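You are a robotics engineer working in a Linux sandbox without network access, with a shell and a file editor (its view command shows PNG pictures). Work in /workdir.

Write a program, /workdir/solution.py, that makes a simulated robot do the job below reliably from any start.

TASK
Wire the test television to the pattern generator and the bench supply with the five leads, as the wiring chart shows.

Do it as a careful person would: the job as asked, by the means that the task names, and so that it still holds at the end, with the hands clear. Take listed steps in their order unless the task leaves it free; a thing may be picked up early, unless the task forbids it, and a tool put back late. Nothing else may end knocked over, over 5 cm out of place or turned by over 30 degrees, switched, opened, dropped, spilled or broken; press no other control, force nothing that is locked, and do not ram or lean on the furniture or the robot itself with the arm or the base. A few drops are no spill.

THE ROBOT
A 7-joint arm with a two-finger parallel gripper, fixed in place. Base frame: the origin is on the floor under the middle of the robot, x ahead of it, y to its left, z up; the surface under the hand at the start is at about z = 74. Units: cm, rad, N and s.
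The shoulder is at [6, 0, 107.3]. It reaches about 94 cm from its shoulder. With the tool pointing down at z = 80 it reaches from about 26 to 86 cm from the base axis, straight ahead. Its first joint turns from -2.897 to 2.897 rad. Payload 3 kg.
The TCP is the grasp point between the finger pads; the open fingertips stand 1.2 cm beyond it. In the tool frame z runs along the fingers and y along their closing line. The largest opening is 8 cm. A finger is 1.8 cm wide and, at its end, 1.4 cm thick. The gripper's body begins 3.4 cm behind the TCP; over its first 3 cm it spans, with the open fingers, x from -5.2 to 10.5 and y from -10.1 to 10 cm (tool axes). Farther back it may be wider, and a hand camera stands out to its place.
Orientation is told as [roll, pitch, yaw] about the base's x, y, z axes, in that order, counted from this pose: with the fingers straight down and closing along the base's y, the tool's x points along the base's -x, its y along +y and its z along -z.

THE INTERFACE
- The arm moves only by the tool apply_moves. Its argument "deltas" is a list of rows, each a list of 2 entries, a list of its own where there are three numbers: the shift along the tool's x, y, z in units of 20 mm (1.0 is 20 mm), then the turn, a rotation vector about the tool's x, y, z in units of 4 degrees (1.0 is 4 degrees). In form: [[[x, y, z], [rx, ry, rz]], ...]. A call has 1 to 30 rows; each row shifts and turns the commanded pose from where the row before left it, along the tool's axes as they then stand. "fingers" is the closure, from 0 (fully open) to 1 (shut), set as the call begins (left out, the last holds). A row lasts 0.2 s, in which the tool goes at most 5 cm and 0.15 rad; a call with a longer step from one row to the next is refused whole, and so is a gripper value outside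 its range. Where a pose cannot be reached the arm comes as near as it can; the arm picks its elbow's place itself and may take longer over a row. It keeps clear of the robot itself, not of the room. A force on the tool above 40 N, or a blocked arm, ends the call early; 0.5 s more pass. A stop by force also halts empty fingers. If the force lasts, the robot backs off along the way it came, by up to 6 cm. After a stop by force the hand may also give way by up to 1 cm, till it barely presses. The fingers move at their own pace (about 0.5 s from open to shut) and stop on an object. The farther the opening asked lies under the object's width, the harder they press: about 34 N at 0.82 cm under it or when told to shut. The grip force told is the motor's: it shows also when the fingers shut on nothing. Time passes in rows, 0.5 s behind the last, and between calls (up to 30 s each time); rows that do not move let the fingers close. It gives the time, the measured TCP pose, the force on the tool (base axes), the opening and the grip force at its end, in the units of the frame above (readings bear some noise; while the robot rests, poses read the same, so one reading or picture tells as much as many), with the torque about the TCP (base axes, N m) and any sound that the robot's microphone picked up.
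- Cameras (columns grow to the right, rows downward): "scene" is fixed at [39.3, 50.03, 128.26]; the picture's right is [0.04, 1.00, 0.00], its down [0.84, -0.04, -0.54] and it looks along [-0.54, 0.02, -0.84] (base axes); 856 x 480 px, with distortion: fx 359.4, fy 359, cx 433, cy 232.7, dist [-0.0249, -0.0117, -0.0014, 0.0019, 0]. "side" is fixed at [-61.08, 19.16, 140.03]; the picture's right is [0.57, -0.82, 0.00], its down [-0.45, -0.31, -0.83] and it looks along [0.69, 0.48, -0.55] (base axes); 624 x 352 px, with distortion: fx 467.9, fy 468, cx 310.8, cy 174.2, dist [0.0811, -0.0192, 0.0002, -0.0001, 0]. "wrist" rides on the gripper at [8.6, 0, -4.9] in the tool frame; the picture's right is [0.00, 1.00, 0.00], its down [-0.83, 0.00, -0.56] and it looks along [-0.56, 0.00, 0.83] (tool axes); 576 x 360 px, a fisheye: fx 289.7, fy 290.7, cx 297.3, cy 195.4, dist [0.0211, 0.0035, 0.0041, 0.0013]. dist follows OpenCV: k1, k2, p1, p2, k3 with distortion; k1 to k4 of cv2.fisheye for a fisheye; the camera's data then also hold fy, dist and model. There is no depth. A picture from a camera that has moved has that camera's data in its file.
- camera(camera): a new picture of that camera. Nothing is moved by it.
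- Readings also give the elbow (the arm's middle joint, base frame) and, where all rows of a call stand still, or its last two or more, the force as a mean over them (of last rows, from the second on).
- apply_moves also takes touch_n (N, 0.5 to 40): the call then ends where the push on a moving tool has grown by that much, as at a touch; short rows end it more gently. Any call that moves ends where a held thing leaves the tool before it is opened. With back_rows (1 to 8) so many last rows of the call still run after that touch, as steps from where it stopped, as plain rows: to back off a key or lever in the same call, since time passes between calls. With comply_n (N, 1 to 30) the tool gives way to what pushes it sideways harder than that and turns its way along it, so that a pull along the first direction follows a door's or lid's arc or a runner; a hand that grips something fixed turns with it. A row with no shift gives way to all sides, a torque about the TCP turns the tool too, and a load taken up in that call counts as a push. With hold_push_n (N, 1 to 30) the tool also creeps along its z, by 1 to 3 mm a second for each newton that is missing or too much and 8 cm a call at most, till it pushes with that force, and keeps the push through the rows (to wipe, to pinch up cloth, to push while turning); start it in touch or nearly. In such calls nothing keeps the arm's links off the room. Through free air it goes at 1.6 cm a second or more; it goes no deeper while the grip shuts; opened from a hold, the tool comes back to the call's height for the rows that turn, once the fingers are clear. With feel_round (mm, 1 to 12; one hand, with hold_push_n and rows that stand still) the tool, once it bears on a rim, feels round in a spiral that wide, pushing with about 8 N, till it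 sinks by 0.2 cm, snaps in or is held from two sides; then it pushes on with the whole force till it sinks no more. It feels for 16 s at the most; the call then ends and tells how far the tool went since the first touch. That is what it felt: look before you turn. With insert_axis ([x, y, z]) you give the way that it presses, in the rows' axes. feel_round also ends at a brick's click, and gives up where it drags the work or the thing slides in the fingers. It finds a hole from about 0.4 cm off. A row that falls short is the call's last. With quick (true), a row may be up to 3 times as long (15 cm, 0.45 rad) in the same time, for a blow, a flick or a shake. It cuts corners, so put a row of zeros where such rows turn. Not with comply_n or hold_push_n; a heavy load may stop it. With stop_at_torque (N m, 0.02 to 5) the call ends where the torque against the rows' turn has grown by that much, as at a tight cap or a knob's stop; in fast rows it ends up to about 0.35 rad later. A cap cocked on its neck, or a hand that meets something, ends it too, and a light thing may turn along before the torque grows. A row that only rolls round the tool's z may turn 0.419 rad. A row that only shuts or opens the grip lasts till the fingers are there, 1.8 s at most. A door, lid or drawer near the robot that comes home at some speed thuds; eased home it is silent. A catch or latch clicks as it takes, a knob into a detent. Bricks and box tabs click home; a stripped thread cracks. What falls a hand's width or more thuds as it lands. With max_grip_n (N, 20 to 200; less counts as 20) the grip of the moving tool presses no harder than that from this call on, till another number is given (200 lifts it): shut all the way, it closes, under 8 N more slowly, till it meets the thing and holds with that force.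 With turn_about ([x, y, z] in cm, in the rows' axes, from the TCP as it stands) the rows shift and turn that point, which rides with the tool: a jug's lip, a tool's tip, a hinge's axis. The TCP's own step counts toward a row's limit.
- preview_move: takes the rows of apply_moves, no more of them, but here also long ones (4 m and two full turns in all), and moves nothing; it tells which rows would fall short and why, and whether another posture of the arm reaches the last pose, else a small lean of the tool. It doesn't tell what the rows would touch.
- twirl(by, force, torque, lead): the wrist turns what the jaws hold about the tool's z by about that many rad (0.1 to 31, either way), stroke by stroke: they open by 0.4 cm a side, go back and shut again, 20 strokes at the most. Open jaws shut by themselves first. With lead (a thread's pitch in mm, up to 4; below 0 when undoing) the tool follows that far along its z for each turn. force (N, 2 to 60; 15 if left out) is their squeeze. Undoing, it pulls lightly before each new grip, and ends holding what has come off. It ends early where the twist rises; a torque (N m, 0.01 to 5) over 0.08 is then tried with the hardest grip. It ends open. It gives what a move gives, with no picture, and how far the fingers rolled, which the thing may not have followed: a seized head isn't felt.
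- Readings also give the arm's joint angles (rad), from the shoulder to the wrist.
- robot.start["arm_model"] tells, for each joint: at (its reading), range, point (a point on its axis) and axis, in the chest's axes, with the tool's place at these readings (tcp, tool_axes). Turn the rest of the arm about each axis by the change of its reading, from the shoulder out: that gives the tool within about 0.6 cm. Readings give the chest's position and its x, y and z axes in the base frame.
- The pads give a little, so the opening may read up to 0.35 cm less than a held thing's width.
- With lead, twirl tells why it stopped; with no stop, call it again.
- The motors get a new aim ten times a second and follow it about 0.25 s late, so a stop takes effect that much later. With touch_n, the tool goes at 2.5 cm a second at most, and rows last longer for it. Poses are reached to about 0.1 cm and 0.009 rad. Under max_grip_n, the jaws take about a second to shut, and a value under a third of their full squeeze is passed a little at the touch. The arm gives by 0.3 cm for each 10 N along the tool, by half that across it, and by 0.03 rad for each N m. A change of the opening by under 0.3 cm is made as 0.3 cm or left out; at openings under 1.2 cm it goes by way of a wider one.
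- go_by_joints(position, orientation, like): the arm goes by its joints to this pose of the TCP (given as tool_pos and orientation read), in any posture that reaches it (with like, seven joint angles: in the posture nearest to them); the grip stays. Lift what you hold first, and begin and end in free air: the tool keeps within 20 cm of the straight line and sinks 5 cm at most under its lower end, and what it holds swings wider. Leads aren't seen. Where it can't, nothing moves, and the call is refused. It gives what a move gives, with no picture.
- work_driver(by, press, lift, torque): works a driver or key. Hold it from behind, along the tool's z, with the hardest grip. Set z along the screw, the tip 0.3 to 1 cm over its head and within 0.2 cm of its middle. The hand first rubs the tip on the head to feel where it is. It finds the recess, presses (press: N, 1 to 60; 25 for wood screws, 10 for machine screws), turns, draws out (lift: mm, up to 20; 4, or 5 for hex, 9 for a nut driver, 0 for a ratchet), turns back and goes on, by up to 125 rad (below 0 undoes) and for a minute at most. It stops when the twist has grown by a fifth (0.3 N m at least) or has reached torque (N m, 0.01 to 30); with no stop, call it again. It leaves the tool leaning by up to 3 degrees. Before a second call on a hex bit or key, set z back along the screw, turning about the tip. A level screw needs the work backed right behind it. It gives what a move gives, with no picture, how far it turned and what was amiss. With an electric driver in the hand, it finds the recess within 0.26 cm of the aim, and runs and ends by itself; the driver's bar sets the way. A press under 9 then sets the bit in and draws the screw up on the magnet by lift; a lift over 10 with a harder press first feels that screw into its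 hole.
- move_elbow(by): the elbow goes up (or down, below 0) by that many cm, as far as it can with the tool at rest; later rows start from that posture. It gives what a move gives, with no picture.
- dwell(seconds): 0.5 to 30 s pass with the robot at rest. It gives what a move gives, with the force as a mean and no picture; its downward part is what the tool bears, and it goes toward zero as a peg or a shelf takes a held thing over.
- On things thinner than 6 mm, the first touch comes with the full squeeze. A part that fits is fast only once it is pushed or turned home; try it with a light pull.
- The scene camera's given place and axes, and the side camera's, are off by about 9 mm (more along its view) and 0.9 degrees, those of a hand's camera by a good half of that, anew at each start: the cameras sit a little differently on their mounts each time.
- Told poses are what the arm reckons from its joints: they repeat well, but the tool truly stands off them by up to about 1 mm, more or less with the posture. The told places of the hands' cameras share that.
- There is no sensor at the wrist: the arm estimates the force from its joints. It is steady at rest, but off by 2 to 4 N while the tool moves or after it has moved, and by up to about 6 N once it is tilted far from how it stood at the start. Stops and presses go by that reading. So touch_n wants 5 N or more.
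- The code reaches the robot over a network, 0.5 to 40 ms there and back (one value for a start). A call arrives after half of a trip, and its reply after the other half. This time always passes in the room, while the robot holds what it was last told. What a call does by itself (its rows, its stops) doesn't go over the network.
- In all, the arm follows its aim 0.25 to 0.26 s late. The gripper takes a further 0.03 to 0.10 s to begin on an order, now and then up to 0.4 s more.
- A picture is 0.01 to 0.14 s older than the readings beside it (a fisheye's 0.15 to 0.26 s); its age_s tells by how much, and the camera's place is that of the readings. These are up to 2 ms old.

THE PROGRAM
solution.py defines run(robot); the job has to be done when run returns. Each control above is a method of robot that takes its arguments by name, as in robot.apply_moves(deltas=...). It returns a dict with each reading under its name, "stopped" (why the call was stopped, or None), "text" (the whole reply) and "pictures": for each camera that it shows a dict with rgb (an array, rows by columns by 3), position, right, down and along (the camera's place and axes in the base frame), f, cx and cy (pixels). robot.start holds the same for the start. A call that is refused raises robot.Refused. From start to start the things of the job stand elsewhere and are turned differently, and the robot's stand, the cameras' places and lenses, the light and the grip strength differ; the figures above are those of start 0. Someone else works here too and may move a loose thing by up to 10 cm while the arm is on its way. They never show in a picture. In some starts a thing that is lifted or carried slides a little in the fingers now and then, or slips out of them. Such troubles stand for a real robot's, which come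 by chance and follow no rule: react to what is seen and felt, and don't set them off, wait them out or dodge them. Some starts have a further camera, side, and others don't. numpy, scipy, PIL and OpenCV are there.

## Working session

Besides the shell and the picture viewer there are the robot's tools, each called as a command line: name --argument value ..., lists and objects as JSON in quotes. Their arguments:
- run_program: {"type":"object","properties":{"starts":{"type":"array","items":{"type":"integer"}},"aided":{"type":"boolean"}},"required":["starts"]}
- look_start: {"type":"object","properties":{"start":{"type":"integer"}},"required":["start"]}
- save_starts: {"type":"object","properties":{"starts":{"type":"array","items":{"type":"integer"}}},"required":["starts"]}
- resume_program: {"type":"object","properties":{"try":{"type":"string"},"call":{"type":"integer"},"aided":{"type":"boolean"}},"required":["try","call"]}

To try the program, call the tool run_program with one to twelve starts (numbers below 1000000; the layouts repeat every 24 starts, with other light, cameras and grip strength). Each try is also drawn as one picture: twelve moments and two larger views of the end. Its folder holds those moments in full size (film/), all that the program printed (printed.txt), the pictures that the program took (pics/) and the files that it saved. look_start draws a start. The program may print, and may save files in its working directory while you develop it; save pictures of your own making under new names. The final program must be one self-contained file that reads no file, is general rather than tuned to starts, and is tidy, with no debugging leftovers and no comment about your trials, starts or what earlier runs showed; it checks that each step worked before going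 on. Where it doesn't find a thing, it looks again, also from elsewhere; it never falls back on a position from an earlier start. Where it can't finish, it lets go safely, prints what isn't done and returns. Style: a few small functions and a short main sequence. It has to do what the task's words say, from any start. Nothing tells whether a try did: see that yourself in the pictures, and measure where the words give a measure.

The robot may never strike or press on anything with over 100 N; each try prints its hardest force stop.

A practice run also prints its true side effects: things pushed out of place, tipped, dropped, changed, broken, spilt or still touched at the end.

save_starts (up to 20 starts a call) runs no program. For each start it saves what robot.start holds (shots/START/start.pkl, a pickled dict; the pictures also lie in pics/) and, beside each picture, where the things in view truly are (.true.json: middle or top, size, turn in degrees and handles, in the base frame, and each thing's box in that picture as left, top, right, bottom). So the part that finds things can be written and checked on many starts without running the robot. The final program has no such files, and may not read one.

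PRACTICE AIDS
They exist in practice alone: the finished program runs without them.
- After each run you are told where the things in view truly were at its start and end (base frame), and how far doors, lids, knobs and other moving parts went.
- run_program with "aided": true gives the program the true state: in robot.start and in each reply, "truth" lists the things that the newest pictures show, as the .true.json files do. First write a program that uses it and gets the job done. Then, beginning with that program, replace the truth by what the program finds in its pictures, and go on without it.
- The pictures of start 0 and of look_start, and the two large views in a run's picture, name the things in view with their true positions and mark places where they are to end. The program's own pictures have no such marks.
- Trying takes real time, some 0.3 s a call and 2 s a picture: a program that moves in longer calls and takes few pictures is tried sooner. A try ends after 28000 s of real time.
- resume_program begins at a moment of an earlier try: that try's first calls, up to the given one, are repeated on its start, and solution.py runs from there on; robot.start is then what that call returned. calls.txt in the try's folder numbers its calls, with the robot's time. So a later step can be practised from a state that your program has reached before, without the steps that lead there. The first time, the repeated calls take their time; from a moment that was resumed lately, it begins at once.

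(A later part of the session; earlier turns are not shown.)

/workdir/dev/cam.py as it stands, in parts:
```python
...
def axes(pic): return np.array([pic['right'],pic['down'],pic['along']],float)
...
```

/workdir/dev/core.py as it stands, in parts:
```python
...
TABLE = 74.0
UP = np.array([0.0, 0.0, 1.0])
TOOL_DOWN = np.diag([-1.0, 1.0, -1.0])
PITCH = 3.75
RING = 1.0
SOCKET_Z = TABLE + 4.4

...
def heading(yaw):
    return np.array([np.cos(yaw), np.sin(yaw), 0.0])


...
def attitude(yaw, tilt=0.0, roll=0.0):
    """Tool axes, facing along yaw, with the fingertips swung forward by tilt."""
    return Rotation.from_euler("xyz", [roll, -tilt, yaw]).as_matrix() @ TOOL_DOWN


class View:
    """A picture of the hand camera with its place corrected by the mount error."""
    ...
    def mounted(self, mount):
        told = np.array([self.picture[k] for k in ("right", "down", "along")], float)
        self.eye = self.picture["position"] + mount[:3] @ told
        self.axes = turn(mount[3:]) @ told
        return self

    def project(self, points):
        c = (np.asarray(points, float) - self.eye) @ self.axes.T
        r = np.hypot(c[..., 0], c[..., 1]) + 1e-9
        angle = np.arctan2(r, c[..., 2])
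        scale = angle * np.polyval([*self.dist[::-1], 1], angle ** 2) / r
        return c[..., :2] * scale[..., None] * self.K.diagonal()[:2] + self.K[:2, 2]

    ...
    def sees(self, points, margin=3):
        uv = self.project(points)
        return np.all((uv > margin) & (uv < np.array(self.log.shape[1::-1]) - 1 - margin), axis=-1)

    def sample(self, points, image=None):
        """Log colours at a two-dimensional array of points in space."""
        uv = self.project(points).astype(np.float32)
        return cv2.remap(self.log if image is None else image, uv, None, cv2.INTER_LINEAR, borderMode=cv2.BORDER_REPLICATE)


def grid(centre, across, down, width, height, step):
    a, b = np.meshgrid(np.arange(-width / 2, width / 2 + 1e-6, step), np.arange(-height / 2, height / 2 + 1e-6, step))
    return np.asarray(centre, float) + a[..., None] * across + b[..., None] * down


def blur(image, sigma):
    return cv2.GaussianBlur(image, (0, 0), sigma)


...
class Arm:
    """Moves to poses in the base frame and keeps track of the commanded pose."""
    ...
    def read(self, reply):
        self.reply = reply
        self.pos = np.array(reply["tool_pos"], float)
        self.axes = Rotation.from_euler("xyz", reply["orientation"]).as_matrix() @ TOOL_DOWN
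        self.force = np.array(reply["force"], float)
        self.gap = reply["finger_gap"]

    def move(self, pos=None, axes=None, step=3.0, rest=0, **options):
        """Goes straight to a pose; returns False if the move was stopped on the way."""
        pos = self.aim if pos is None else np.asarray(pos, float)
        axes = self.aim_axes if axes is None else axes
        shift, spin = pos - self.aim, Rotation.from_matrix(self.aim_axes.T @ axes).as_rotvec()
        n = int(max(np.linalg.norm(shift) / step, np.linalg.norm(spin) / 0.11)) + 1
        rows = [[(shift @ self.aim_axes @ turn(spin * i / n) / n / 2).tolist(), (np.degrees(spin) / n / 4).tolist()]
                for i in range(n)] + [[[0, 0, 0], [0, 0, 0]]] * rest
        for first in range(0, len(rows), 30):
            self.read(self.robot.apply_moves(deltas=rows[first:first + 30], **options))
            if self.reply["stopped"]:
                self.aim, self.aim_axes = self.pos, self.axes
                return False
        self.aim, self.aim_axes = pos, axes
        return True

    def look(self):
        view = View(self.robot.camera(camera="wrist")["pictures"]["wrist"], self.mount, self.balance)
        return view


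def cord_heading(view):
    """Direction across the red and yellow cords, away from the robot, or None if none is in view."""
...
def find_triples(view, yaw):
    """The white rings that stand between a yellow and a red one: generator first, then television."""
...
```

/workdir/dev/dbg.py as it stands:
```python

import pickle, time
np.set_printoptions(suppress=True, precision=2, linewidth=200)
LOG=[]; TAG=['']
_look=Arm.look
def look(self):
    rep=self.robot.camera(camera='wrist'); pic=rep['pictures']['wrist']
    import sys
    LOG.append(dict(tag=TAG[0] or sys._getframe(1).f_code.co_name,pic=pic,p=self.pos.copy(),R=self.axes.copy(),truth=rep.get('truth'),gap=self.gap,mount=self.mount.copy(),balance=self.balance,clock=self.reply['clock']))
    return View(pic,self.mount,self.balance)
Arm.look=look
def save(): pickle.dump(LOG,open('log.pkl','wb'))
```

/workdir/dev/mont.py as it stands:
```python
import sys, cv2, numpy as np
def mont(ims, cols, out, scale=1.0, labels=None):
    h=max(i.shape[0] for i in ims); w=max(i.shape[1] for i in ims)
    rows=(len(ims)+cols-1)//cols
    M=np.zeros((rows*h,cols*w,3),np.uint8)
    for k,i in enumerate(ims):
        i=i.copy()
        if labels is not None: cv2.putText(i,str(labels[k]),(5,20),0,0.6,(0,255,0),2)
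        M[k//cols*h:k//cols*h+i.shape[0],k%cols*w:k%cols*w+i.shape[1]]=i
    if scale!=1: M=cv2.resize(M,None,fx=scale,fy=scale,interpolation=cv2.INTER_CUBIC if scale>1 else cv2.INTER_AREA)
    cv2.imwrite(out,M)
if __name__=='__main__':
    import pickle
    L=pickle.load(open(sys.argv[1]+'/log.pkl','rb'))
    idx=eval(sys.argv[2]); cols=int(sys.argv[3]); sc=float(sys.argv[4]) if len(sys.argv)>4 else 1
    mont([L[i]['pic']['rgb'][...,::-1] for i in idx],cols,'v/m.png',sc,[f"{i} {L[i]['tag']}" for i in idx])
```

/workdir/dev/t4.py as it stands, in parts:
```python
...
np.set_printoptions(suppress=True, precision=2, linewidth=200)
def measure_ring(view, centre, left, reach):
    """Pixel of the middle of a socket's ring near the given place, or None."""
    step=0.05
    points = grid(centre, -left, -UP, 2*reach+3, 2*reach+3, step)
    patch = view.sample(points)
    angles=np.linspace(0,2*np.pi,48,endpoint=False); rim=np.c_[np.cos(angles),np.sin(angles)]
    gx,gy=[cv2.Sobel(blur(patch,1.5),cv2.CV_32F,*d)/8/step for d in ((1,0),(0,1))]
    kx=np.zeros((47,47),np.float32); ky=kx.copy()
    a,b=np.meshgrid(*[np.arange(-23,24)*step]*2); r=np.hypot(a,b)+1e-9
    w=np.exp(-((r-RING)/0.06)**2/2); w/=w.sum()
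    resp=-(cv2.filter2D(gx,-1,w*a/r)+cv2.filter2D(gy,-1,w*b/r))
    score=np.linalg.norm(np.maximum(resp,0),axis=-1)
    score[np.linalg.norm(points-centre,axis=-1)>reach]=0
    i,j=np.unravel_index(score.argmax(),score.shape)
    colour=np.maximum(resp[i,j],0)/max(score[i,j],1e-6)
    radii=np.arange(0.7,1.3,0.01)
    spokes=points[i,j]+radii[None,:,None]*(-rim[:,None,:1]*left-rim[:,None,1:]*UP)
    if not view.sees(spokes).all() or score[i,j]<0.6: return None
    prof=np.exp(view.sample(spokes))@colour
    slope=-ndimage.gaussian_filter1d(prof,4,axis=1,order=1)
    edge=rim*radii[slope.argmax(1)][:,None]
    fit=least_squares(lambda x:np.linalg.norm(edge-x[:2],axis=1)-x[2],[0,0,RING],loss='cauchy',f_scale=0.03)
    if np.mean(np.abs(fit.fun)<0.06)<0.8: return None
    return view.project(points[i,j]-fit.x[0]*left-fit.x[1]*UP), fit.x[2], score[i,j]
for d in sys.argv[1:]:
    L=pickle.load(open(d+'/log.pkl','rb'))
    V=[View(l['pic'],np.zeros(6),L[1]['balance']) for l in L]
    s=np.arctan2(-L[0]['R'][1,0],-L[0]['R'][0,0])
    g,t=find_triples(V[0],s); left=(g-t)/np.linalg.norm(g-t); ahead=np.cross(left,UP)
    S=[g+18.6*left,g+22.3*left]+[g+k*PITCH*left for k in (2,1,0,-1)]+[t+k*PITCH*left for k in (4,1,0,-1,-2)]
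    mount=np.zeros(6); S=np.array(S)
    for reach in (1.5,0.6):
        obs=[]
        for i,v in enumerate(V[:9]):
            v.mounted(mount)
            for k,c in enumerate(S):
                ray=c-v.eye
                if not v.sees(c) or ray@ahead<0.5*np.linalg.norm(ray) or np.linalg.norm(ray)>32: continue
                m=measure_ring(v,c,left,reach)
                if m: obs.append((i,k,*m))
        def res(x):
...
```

View /workdir/v/m.png

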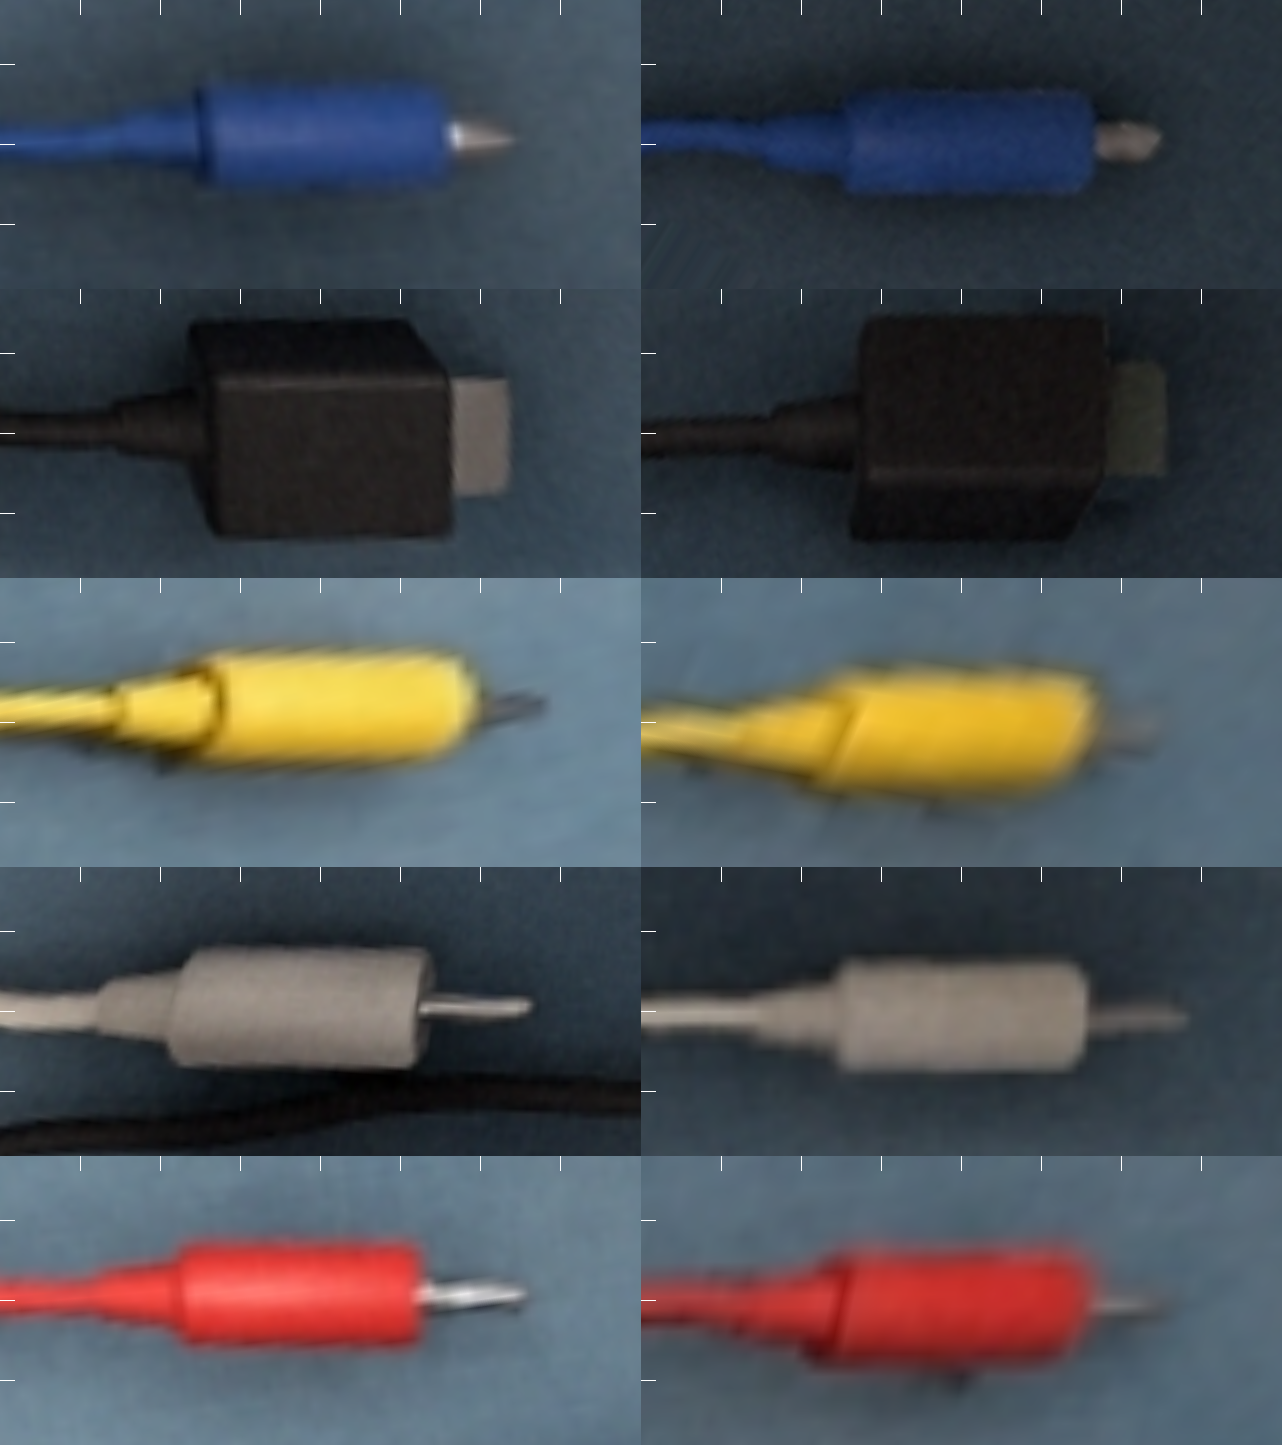

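```bash
cd /workdir; python3 - <<'EOF'
s=open('dev/core.py').read()
s=s.replace("PITCH = 3.75\nRING = 1.0\nSOCKET_Z = TABLE + 4.4","PITCH = 3.7\nRING = 0.95\nSOCKET_Z = TABLE + 4.5")
s=s.replace("""            if self.reply["stopped"]:
                self.aim, self.aim_axes = self.pos, self.axes
                return False
        self.aim, self.aim_axes = pos, axes
        return True
""","""            if self.reply["stopped"]:
                break
        twist = Rotation.from_matrix(self.axes.T @ axes).magnitude()
        arrived = not self.reply["stopped"] and np.linalg.norm(self.pos - pos) < 0.35 and twist < 0.03
        self.aim, self.aim_axes = (pos, axes) if arrived else (self.pos, self.axes)
        return arrived
""")
s+='''

def measure_ring(view, centre, left, reach):
    """Pixel of the middle of the socket ring within reach of centre, or None."""
    step = 0.05
    points = grid(centre, -left, -UP, 2 * reach + 3, 2 * reach + 3, step)
    patch = blur(view.sample(points), 1.5)
    a, b = np.meshgrid(*[np.arange(-23, 24) * step] * 2)
    r = np.hypot(a, b) + 1e-9
    band = np.exp(-0.5 * ((r - RING) / 0.06) ** 2)
    drop = sum(cv2.filter2D(np.gradient(patch, step, axis=axis), -1, -band / band.sum() * c / r) for axis, c in ((1, a), (0, b)))
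    drop = np.maximum(drop, 0)
    score = np.linalg.norm(drop, axis=-1) * (np.linalg.norm(points - centre, axis=-1) < reach)
    best = np.unravel_index(score.argmax(), score.shape)
    angles, radii = np.linspace(0, 2 * np.pi, 48, endpoint=False), np.arange(0.7, 1.3, 0.01)
    rim = np.outer(np.cos(angles), left) + np.outer(np.sin(angles), UP)
    spokes = points[best] + radii[:, None] * rim[:, None]
    if score[best] < 0.6 or not view.sees(spokes).all():
        return None
    slope = ndimage.gaussian_filter1d(np.exp(view.sample(spokes)) @ drop[best], 4, axis=1, order=1)
    edge = rim * radii[slope.argmin(1), None]
    fit = least_squares(lambda x: np.linalg.norm(edge - x[0] * left - x[1] * UP, axis=1) - x[2], [0, 0, RING],
                        loss="cauchy", f_scale=0.03)
    if np.mean(np.abs(fit.fun) < 0.06) < 0.8:
        return None
    return view.project(points[best] + fit.x[0] * left + fit.x[1] * UP)


RINGS = {"supply": (0, 1), "generator": (2, 1, 0, -1), "television": (4, 1, 0, -1, -2)}


class Bench:
    """The row of panels; spot(s, d, h) lies s to the left, d in front of them and h over the table."""

    def __init__(self, origins, yaw):
        self.origins, self.yaw = origins, yaw
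        self.ahead, self.left = heading(yaw), heading(yaw + np.pi / 2)
        self.origin = origins["generator"] * [1, 1, 0] + TABLE * UP

    def socket(self, box, place):
        return self.origins[box] + place * PITCH * self.left

    def spot(self, s, d, h=0.0):
        return self.origin + np.multiply.outer(s, self.left) - np.multiply.outer(d, self.ahead) + np.multiply.outer(h, UP)

    def local(self, points):
        return (points - self.origin) @ np.array([self.left, -self.ahead, UP]).T


def calibrate(views, bench):
    """Fits the places of the boxes and the camera's mount error to the rings seen in several views."""
    def unpack(x):
        for view in views:
            view.mounted(x[:6])
        return Bench(dict(zip(RINGS, x[7:].reshape(3, 3))), x[6])

    def misfit(x):
        fitted = unpack(x)
        pixels = [view.project(fitted.socket(*ring)) - pixel for view, ring, pixel in seen]
        return np.r_[np.ravel(pixels), (x - first) * weights]

    x = first = np.r_[np.zeros(6), bench.yaw, np.ravel([bench.origins[box] for box in RINGS])]
    weights = np.r_[[0.5] * 3, [30] * 3, [0.1] * 10]
    for reach in (1.6, 0.6):
        bench, seen = unpack(x), []
        for view in views:
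            for ring in [(box, place) for box in RINGS for place in RINGS[box]]:
                ray = bench.socket(*ring) - view.eye
                if np.linalg.norm(ray) < min(30, 2 * ray @ bench.ahead) and view.sees(bench.socket(*ring)):
                    pixel = measure_ring(view, bench.socket(*ring), bench.left, reach)
                    if pixel is not None:
                        seen.append((view, ring, pixel))
        if any(len({id(view) for view, ring, _ in seen if ring[0] == box}) < 2 for box in RINGS):
            return None
        fit = least_squares(misfit, x, loss="soft_l1", f_scale=0.5)
        x = fit.x
    error = np.median(np.abs(fit.fun[:2 * len(seen)]))
    note("calib", len(seen), round(error, 2), x[:3], np.degrees(x[3:7]))
    return (unpack(x), x[:6]) if error < 0.8 else None


def find_bench(arm):
    """Looks round from a safe height till the generator and the television are in view."""
    bearing = np.arctan2(arm.pos[1], arm.pos[0])
    first = cord_heading(View(arm.robot.start["pictures"]["wrist"], arm.mount))
    for offset in (0.0, 0.3, -0.3, 0.8, -0.8, 1.3, -1.3, 1.9, -1.9):
        yaw = (bearing if first is None else first) + offset
        arm.move(46 * heading(yaw - 0.2) + (TABLE + 30) * UP, attitude(yaw, 0.25), rest=1, fingers=0.0)
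        view = arm.look()
        found = find_triples(view, yaw)
        if found:
            arm.balance = view.balance
            generator, television = found
            left = (generator - television) / np.linalg.norm(generator - television)
            origins = {"supply": generator + 5 * PITCH * left, "generator": generator, "television": television}
            return Bench(origins, np.arctan2(-left[0], left[1]))
    return None


SURVEY = [(17, 6, 14, 0, 25, 0), (12, 8, 15, 35, 5, 0), (4, 6, 14, 0, 25, 20), (0, 6, 13, -35, 20, 0),
          (-10, 8, 16, 0, 10, -20), (-20, 6, 13, 30, 25, 0), (-24, 5, 12, 0, 25, 0), (-29, 7, 14, -35, 5, 0)]


def survey(arm):
    for attempt in range(3):
        bench = find_bench(arm)
        if bench is None:
            return None
        views = []
        arm.move(bench.spot(15, 12, 22), attitude(bench.yaw, 0.25))
        for s, d, h, *angles in SURVEY:
            yaw, tilt, roll = np.radians(angles)
            arm.move(bench.spot(s, d + attempt, h + attempt), attitude(bench.yaw + yaw, tilt, roll), rest=1)
            views.append(arm.look())
        arm.move(arm.aim + 8 * UP - 8 * bench.ahead)
        result = calibrate(views, bench)
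        if result:
            bench, arm.mount = result
            return bench
    return None
'''
open('dev/core.py','w').write(s)
s=open('dev/dbg.py').read()
s+='''
NOTES=open('notes.txt','w')
def note(*a):
    print(*[round(float(x),2) if isinstance(x,(float,np.floating)) else x for x in a],file=NOTES,flush=True)
def truth_plugs(arm,colour):
    out=[]
    for t in LOG[-1]['truth']:
        if 'plug' in t['name'] and t['name'].startswith(colour):
            ax=heading(np.radians(t['yaw']+90)); c=np.array(t['centre'])+ax*((5.4-t['size'][2])/2-0.2); c[2]=TABLE+0.65
            out.append((c,ax,t))
    return out
def run(robot):
    try: main(robot)
    finally: save()
'''
open('dev/dbg.py','w').write(s)
EOF
cat > dev/e4.py <<'EOF'
TILT=np.radians(15)
def st(arm,b,tag):
    r=arm.reply; note(tag,'t',r['clock'],b.local(arm.pos),'F',arm.force,'gap',arm.gap,r['finger_force'],'|',' / '.join(r['text'].split('\n')[12:]))
def grab(arm,b,c,ax,w):
    yaw=np.arctan2(ax[1],ax[0]); R=attitude(yaw,TILT)
    p=c-0.4*ax; p[2]=TABLE+1.52
    arm.move(p+12*UP,attitude(b.yaw,TILT),fingers=1-(w+1.2)/8)
    arm.move(p+5*UP,R,rest=1); arm.look()
    arm.move(p,step=1,rest=1); st(arm,b,'down'); arm.look()
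    arm.move(fingers=1.0,rest=3); st(arm,b,'shut')
    held=arm.axes.T@(c+1.5*ax-arm.pos)
    arm.look()
    arm.move(p+10*UP,rest=1); st(arm,b,'up'); arm.look()
    return held
def insert(arm,b,sock,held,pin,off):
    R=attitude(b.yaw,TILT); home=sock-R@held+off[0]*b.left+off[1]*UP
    arm.move(home-8*b.ahead+6*UP,R); 
    arm.move(home-(pin+0.5)*b.ahead,rest=1); st(arm,b,'pre'); arm.look()
    arm.move(home+0.3*b.ahead,step=0.2,touch_n=6); st(arm,b,'touch'); note('short',(home-arm.pos)@b.ahead)
    arm.read(arm.robot.apply_moves(deltas=[[[0,0,0],[0,0,0]]]*5,hold_push_n=25,feel_round=4,insert_axis=(b.ahead@arm.axes).tolist()))
    arm.aim,arm.aim_axes=arm.pos,arm.axes
    st(arm,b,'feel'); note('short',(home-arm.pos)@b.ahead); arm.look()
    arm.move(fingers=1-(arm.gap+0.9)/8,rest=3); st(arm,b,'open')
    arm.move(arm.aim+5*UP-1.5*b.ahead,rest=1); arm.look()
    arm.move(arm.aim+7*UP-3*b.ahead)
def main(robot):
    arm=Arm(robot); b=survey(arm)
    arm.move(b.spot(-8,20,30),attitude(b.yaw),rest=1); arm.look()
    for col,pin,socks in (('yellow',1.4,[('generator',1),('television',1)]),('red',1.4,[('generator',-1),('television',-1)])):
      P=sorted(truth_plugs(arm,col),key=lambda p:-p[0]@b.left)
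      for k in range(2):
        arm.move(b.spot(-8,20,30),attitude(b.yaw),rest=1); arm.look()
        P=sorted(truth_plugs(arm,col),key=lambda p:-p[0]@b.left); note(col,[(b.local(np.array(p[2]['centre'])),p[2]['yaw'],p[2]['tilt']) for p in P])
        c,ax,_=P[k]
        held=grab(arm,b,c,ax,1.3)
        insert(arm,b,b.socket(*socks[k]),held,pin,{('yellow',0):(0,0),('yellow',1):(0.15,0),('red',0):(0,0.25),('red',1):(-0.25,-0.25)}[col,k])
    arm.move(b.spot(-8,20,30),attitude(b.yaw),rest=1); arm.look()
EOF
cat > dev/last.sh <<'EOF'
ls -d /workdir/runs/* | tail -${1:-1}
EOF
cat dev/core.py dev/dbg.py dev/e4.py > solution.py
```

```text
(no output)
```

run_program --starts '[5]' --aided true

```text
start 5: the program ran to its end; ended at 145 s after 108 calls; force stops 0; side effects: none; picture: runs/006_start5/film.png
truly, at the start (base frame, cm): blue power lead middle [60.5, -16.2, 74.3]; blue power plug middle [60.4, 9.3, 74.6], turned 0.0 degrees; blue power plug middle [60.8, -41.7, 74.6], turned -180.0 degrees; black digital lead middle [68.3, -14.3, 74.3]; black digital plug middle [69.1, 11.1, 74.6], turned -1.0 degrees; black digital plug middle [66.0, -39.7, 74.7], turned 169.0 degrees; yellow video lead middle [50.1, -7.3, 74.3]; yellow video plug middle [49.4, 18.4, 74.6], turned 1.0 degrees; yellow video plug middle [50.8, -33.0, 74.6], turned -179.0 degrees; white audio lead middle [66.0, -24.2, 74.3]; white audio plug middle [63.8, 1.3, 74.6], turned -1.0 degrees; white audio plug middle [71.9, -49.2, 74.6], turned -169.0 degrees; red audio lead middle [55.6, -15.3, 74.3]; red audio plug middle [57.1, 10.4, 74.6], turned -3.0 degrees; red audio plug middle [54.3, -40.9, 74.6], turned 177.0 degrees
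truly, at the end (base frame, cm): blue power lead middle [60.5, -16.2, 74.3]; blue power plug middle [60.4, 9.3, 74.6], turned 0.0 degrees; blue power plug middle [60.8, -41.7, 74.6], turned -180.0 degrees; black digital lead middle [68.3, -14.3, 74.3]; black digital plug middle [69.1, 11.1, 74.6], turned -1.0 degrees; black digital plug middle [66.0, -39.7, 74.7], turned 169.0 degrees; yellow video lead middle [60.0, -18.5, 76.0]; yellow video plug middle [71.9, -5.5, 78.5], turned -90.0 degrees; yellow video plug middle [71.9, -32.5, 78.5], turned -90.0 degrees; white audio lead middle [66.0, -24.2, 74.3]; white audio plug middle [63.8, 1.3, 74.6], turned -1.0 degrees; white audio plug middle [71.9, -49.2, 74.6], turned -169.0 degrees; red audio lead middle [60.2, -25.4, 76.2]; red audio plug middle [71.9, -12.9, 78.5], turned -90.0 degrees; red audio plug middle [71.9, -39.9, 78.5], turned -90.0 degrees
```

```bash
cd /workdir; cat $(sh dev/last.sh)/notes.txt
```

```text
calib 46 0.23 [0.61 0.7  1.1 ] [-0.01 -0.13  0.1   0.01]
yellow [(array([27.64, 23.75,  0.6 ]), 1.0, 90), (array([-23.76,  22.35,   0.6 ]), -179.0, 90)]
down t 34.7 [27.08 23.69  1.58] F [-0.7  0.   0.9] gap 2.48 0.1 | 
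shut t 36.2 [27.08 23.69  1.57] F [-0.5  0.2  0.6] gap 1.15 42.7 | chest axes: [[1.0, 0.0, 0.0], [0.0, 1.0, 0.0], [0.0, 0.0, 1.0]]
up t 37.7 [27.06 23.68 11.56] F [-1.2 -0.3 -0.9] gap 1.15 43.0 | 
pre t 42.5 [3.67 3.78 5.4 ] F [-1.3 -1.5 -0.9] gap 1.15 43.3 | 
touch t 44.5 [3.73 2.81 5.3 ] F [-3.7  1.6 -2.3] gap 1.15 43.1 | stopped in row 7: the force on the tool changed by as much as was asked; the commanded pose now lies on the row's line, as far along as the tool got
short 0.94
feel t 48.0 [3.76 1.8  5.34] F [-2.8  0.2 -1.1] gap 1.15 42.2 | chest position: [-0.02, 0.01, 107.3] / chest axes: [[1.0, 0.0, 0.0001], [0.0, 1.0, 0.0], [-0.0001, 0.0, 1.0]] / heard: snap / stopped in row 5: it sank and bears again, or is held from two sides; the commanded pose is now the measured one
short -0.07
open t 49.6 [3.74 1.76 5.28] F [-0.9 -1.1 -0.1] gap 2.07 0.1 | chest axes: [[1.0, 0.0, 0.0], [0.0, 1.0, 0.0], [0.0, 0.0, 1.0]]
yellow [(array([3.74, 1.25, 4.5 ]), -90.0, 90), (array([-22.26,  22.55,   0.7 ]), -180.0, 90)]
down t 61.9 [-21.67  22.5    1.42] F [-0.3 -1.4  1.8] gap 2.44 0.0 | 
shut t 63.4 [-21.67  22.5    1.42] F [-0.5 -1.   1.5] gap 1.18 42.6 | chest axes: [[1.0, 0.0, 0.0], [0.0, 1.0, 0.0], [0.0, 0.0, 1.0]]
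up t 64.9 [-21.69  22.56  11.41] F [-0.6  0.  -0.5] gap 1.18 42.8 | 
pre t 69.9 [-23.1    3.77   5.19] F [-1.4  2.2  0.6] gap 1.18 43.3 | 
touch t 71.5 [-23.16   3.17   5.14] F [-2.7 -0.4 -1. ] gap 1.18 42.6 | stopped in row 6: the force on the tool changed by as much as was asked; the commanded pose now lies on the row's line, as far along as the tool got
short 1.27
feel t 76.1 [-23.26   1.82   5.26] F [-2.  -0.1  1.3] gap 1.18 43.4 | chest position: [-0.02, 0.01, 107.3] / chest axes: [[1.0, 0.0001, 0.0], [-0.0001, 1.0, 0.0], [0.0, 0.0, 1.0]] / heard: snap / stopped in row 5: it sank and bears again, or is held from two sides; the commanded pose is now the measured one
short -0.08
open t 77.6 [-23.23   1.79   5.23] F [-0.6  0.3  2.3] gap 2.07 0.0 | chest axes: [[1.0, 0.0, 0.0], [0.0, 1.0, 0.0], [0.0, 0.0, 1.0]]
red [(array([19.64, 16.05,  0.6 ]), -3.0, 90), (array([-31.66,  18.86,   0.6 ]), 177.0, 90)]
down t 90.6 [19.02 16.16  1.38] F [0.3 0.1 0.2] gap 2.48 0.0 | 
shut t 92.2 [19.02 16.16  1.38] F [0.5 0.3 0.3] gap 1.18 43.0 | chest axes: [[1.0, 0.0, 0.0], [0.0, 1.0, 0.0], [0.0, 0.0, 1.0]]
up t 93.7 [19.   16.18 11.41] F [-0.8  0.6 -0.7] gap 1.18 42.8 | 
pre t 98.3 [-3.61  3.89  5.36] F [-1.5  0.4 -1.3] gap 1.18 42.5 | 
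touch t 100.5 [-3.67  2.75  5.24] F [ 1.6  0.2 -2.4] gap 1.18 42.9 | stopped in row 9: the force on the tool changed by as much as was asked; the commanded pose now lies on the row's line, as far along as the tool got
short 0.83
feel t 109.8 [-3.64  1.88  5.28] F [-4.   0.1 -0.8] gap 1.18 42.6 | chest position: [-0.02, 0.01, 107.3] / chest axes: [[1.0, 0.0, 0.0], [0.0, 1.0, 0.0], [0.0, 0.0, 1.0]] / heard: snap / stopped in row 5: it sank and bears again, or is held from two sides; the commanded pose is now the measured one
short -0.04
open t 111.4 [-3.66  1.84  5.19] F [-2.3  0.5  0. ] gap 2.07 0.0 | chest axes: [[1.0, 0.0, 0.0], [0.0, 1.0, 0.0], [0.0, 0.0, 1.0]]
red [(array([-3.66,  1.25,  4.5 ]), -91.0, 89), (array([-29.66,  19.26,   0.7 ]), 173.0, 90)]
down t 123.9 [-29.07  19.14   1.61] F [-0.2  0.   2.5] gap 2.48 0.1 | 
shut t 125.4 [-29.07  19.14   1.61] F [-0.3  0.   2.1] gap 1.15 43.2 | chest axes: [[1.0, 0.0, 0.0], [0.0, 1.0, 0.0], [0.0, 0.0, 1.0]]
up t 126.9 [-29.02  19.17  11.62] F [ 0.3 -0.2 -0.7] gap 1.15 42.7 | 
pre t 132.1 [-30.84   3.76   5.26] F [-2.1  1.5 -1. ] gap 1.15 43.4 | 
touch t 133.5 [-30.9   3.3   5.3] F [-3.1  1.5 -0.7] gap 1.15 43.6 | stopped in row 5: the force on the tool changed by as much as was asked; the commanded pose now lies on the row's line, as far along as the tool got
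short 1.38
feel t 138.8 [-30.67   1.88   5.47] F [-1.6  0.1 -0.3] gap 1.15 43.3 | chest position: [-0.02, 0.01, 107.3] / chest axes: [[1.0, 0.0001, 0.0], [-0.0001, 1.0, 0.0], [0.0, 0.0, 1.0]] / heard: snap / stopped in row 5: it sank and bears again, or is held from two sides; the commanded pose is now the measured one
short -0.04
open t 140.4 [-30.68   1.83   5.43] F [ 0.4 -0.9  0.5] gap 2.04 0.0 | chest axes: [[1.0, 0.0, 0.0], [0.0, 1.0, 0.0], [0.0, 0.0, 1.0]]
```

```bash
cd /workdir
python3 dev/mont.py $(sh dev/last.sh) "[11,12,13,14,15,16,17,35,36,38,39,40,41,42]" 3 1.0
```

```text
(no output)
```

View /workdir/v/m.png

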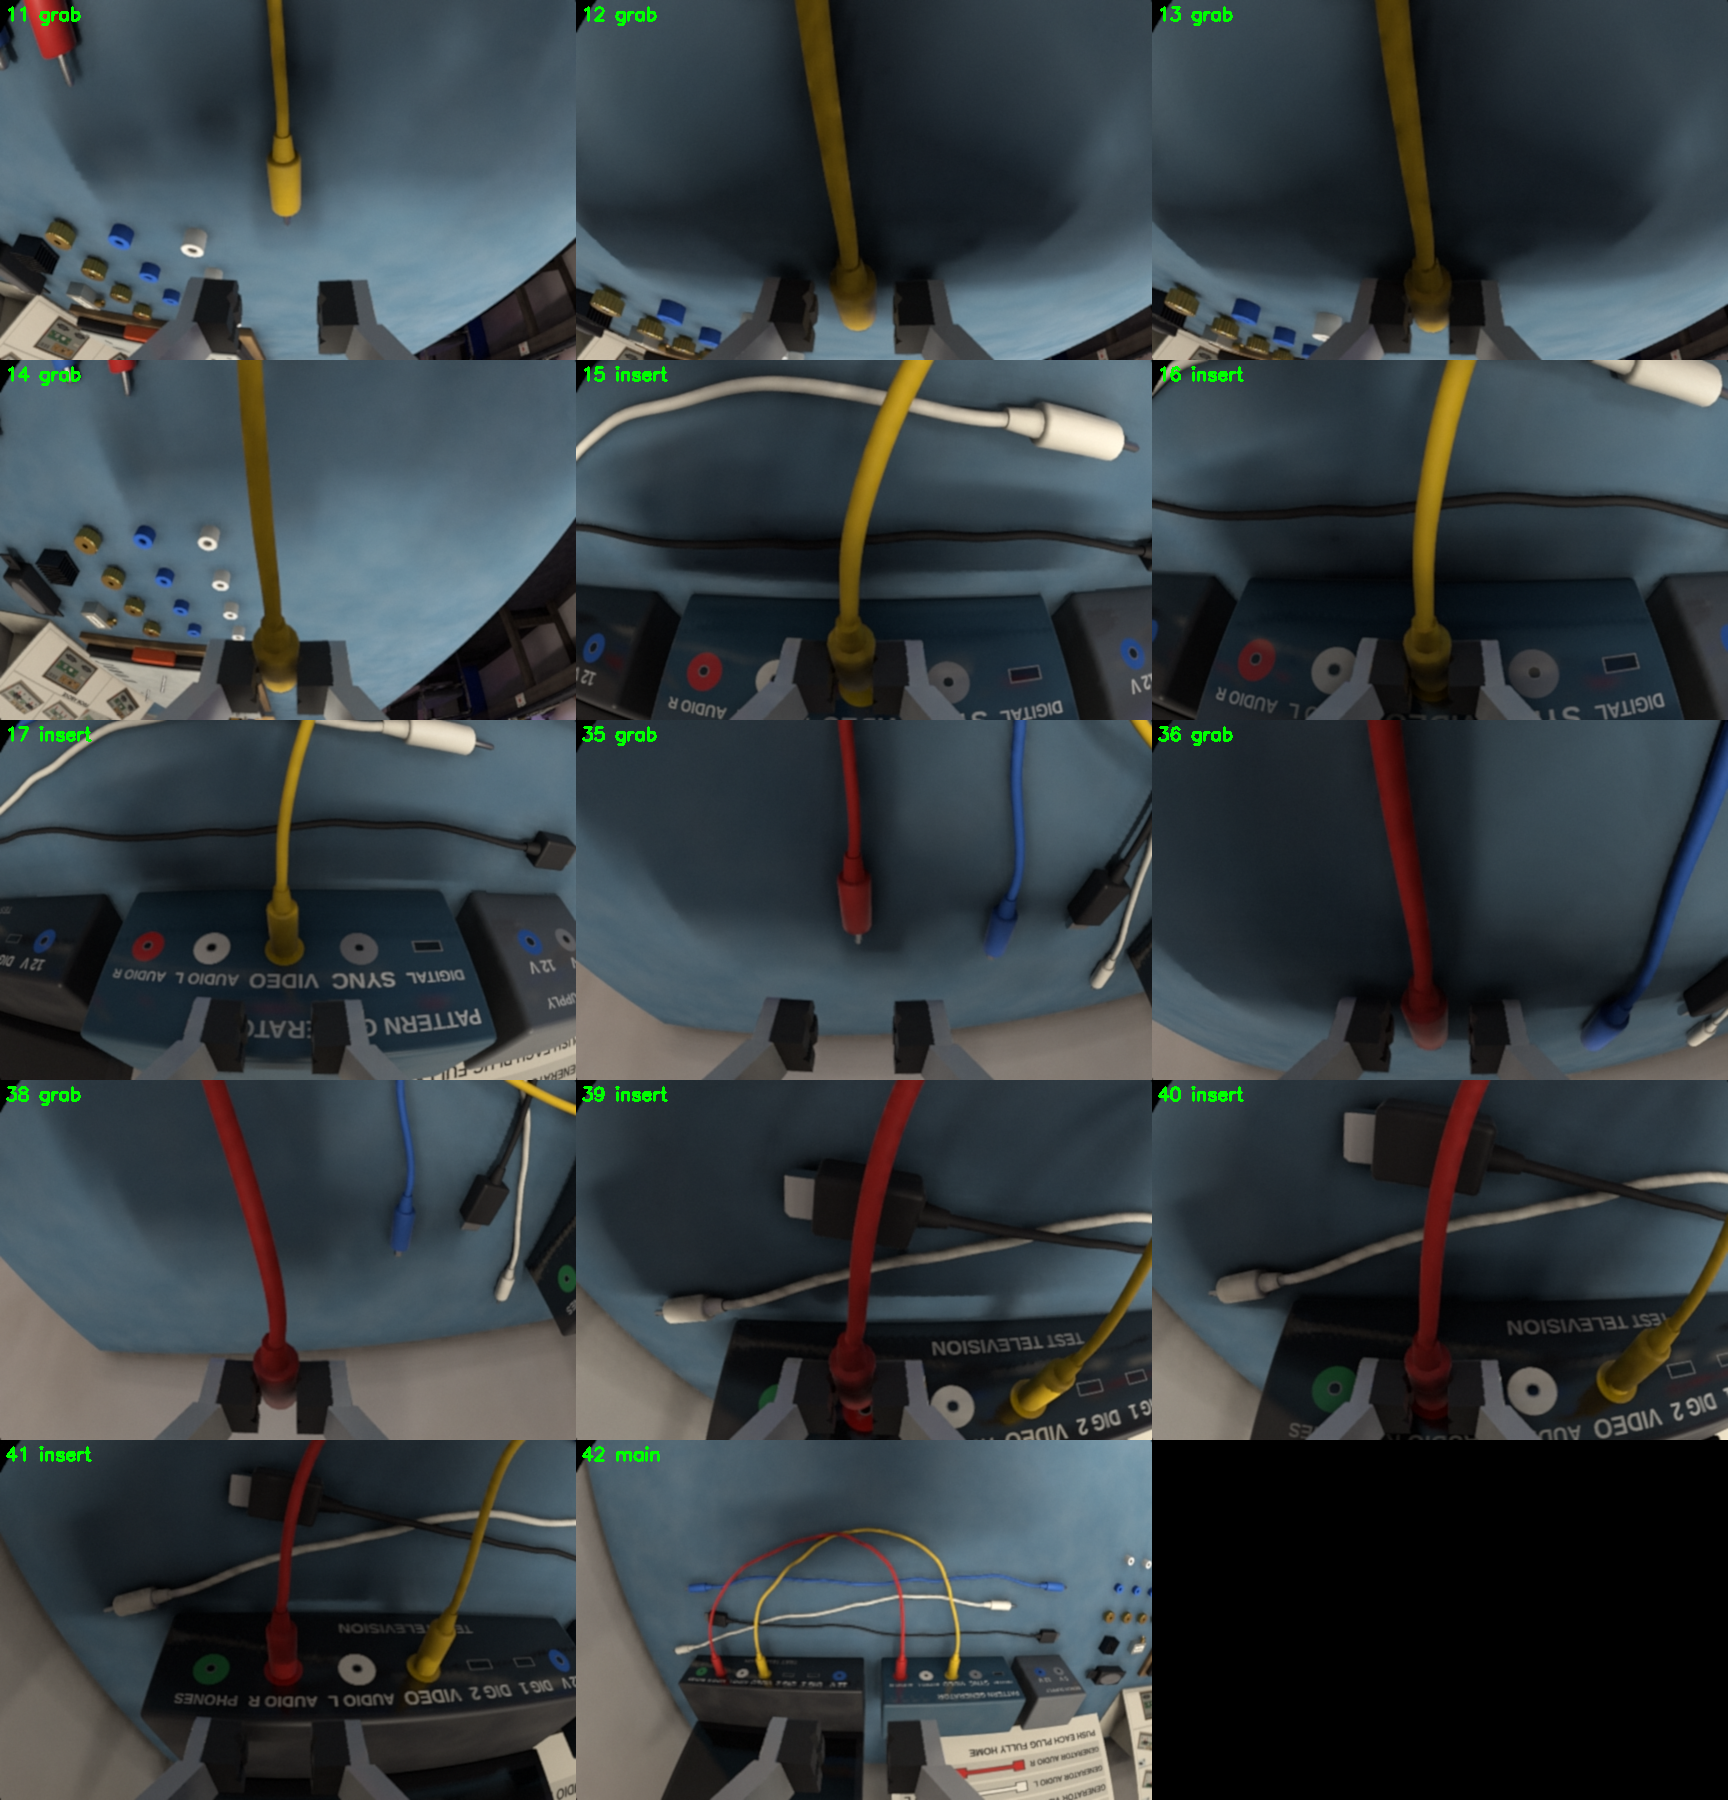

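```bash
cd /workdir; python3 - <<'EOF'
s=open('dev/e4.py').read()
s=s[:s.index('def main')].replace("' / '.join(r['text'].split('\\n')[12:])","(r['stopped'] or '')[:40],[l for l in r['text'].split('\\n') if 'heard' in l]")
open('dev/e4lib.py','w').write(s)
EOF
cat > dev/e5.py <<'EOF'
def over(arm,b,col,k):
    arm.move(b.spot(-8,20,28),attitude(b.yaw),rest=1,fingers=0.0); TAG[0]='over'; arm.look(); TAG[0]=''
    P=sorted(truth_plugs(arm,col),key=lambda p:-p[0]@b.left); note(col,[(b.local(np.array(p[2]['centre'])),p[2]['yaw'],p[2]['tilt']) for p in P])
    return P[k][:2]
def reloc(arm,b,col,k,w,to,toyaw):
    c,ax=over(arm,b,col,k)
    yaw=np.arctan2(ax[1],ax[0]); R=attitude(yaw,0); side=np.cross(UP,ax); side*=-np.sign(side@b.ahead)
    off=max(0,10.6-b.local(c)[1]); p=c+off*side; p[2]=TABLE+1.2+0.42
    op=min(8,w+2*off+0.9)
    arm.move(p+12*UP,R,fingers=1-op/8)
    arm.move(p+1.5*UP,rest=1); arm.look()
    arm.move(p,step=0.3,touch_n=6); st(arm,b,'down')
    arm.move(fingers=1.0,rest=4); st(arm,b,'shut'); arm.look()
    arm.move(p+5*UP+2*side); st(arm,b,'up')
    arm.move(b.spot(*to,6.6),attitude(b.yaw+np.radians(toyaw))); st(arm,b,'there'); arm.look()
    arm.move(b.spot(*to,1.7),step=1)
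    arm.move(fingers=1-(w+1.2)/8,rest=2); arm.move(arm.aim+8*UP)
def rake(arm,b,s,d0,d1):
    R=attitude(b.yaw,np.radians(20))
    arm.move(b.spot(s,d0+4,14),R,fingers=1.0)
    arm.move(b.spot(s,d0,3),step=1.5,rest=1); st(arm,b,'above'); arm.look()
    arm.move(b.spot(s,d0,1.3),step=0.3,touch_n=6); st(arm,b,'down')
    arm.move(arm.aim+0.05*UP-(d1-d0)*b.ahead,step=1,rest=1); st(arm,b,'raked'); arm.look()
    arm.move(arm.aim+0.7*b.ahead+1.5*UP); arm.move(arm.aim+8*UP)
def main(robot):
    arm=Arm(robot); b=survey(arm)
    reloc(arm,b,'blue',1,1.3,(-28,32),-115)
    reloc(arm,b,'white',0,1.3,(3,33),125)
    reloc(arm,b,'black',1,2.1,(-18,38),-135)
    over(arm,b,'white',1)
    rake(arm,b,-31,2.6,12)
    over(arm,b,'white',1)
    c,ax=over(arm,b,'black',0); l=b.local(c)
    rake(arm,b,l[0]-5,3.6,12)
    for k,so in ((0,('generator',3)),(1,('television',2))):
        c,ax=over(arm,b,'black',k)
        if k==0 and b.local(c)[1]<10: 
            reloc(arm,b,'black',0,2.1,(12,28),100); c,ax=over(arm,b,'black',k)
        held=grab(arm,b,c,ax,2.1)
        insert(arm,b,b.socket(*so),held,0.9,(0,0) if k else (0.15,0.15))
    over(arm,b,'black',0)
EOF
cat dev/core.py dev/dbg.py dev/e4lib.py dev/e5.py > solution.py
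```

```text
(no output)
```

run_program --starts '[5]' --aided true

```text
start 5: the program ran to its end; ended at 179 s after 128 calls; force stops 2, the hardest at 40 N; side effects: none; picture: runs/007_start5/film.png
truly, at the start (base frame, cm): blue power lead middle [60.5, -16.2, 74.3]; blue power plug middle [60.4, 9.3, 74.6], turned 0.0 degrees; blue power plug middle [60.8, -41.7, 74.6], turned -180.0 degrees; black digital lead middle [68.3, -14.3, 74.3]; black digital plug middle [69.1, 11.1, 74.6], turned -1.0 degrees; black digital plug middle [66.0, -39.7, 74.7], turned 169.0 degrees; yellow video lead middle [50.1, -7.3, 74.3]; yellow video plug middle [49.4, 18.4, 74.6], turned 1.0 degrees; yellow video plug middle [50.8, -33.0, 74.6], turned -179.0 degrees; white audio lead middle [66.0, -24.2, 74.3]; white audio plug middle [63.8, 1.3, 74.6], turned -1.0 degrees; white audio plug middle [71.9, -49.2, 74.6], turned -169.0 degrees; red audio lead middle [55.6, -15.3, 74.3]; red audio plug middle [57.1, 10.4, 74.6], turned -3.0 degrees; red audio plug middle [54.3, -40.9, 74.6], turned 177.0 degrees
truly, at the end (base frame, cm): blue power lead middle [52.9, -15.0, 74.4]; blue power plug middle [59.3, 9.1, 74.7], turned 2.0 degrees; blue power plug middle [41.2, -37.3, 74.7], turned 153.0 degrees; black digital lead middle [59.7, -13.3, 75.3]; black digital plug middle [61.5, 10.7, 74.6], turned -5.0 degrees; black digital plug middle [71.6, -28.8, 78.4], turned -90.0 degrees; yellow video lead middle [50.1, -7.3, 74.3]; yellow video plug middle [49.5, 18.4, 74.7], turned 1.0 degrees; yellow video plug middle [50.8, -33.0, 74.6], turned -179.0 degrees; white audio lead middle [56.1, -24.4, 74.4]; white audio plug middle [39.8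, -6.0, 74.7], turned 33.0 degrees; white audio plug middle [63.0, -46.9, 74.7], turned 171.0 degrees; red audio lead middle [55.6, -15.3, 74.3]; red audio plug middle [57.0, 10.4, 74.7], turned -3.0 degrees; red audio plug middle [54.2, -40.9, 74.7], turned 177.0 degrees
```

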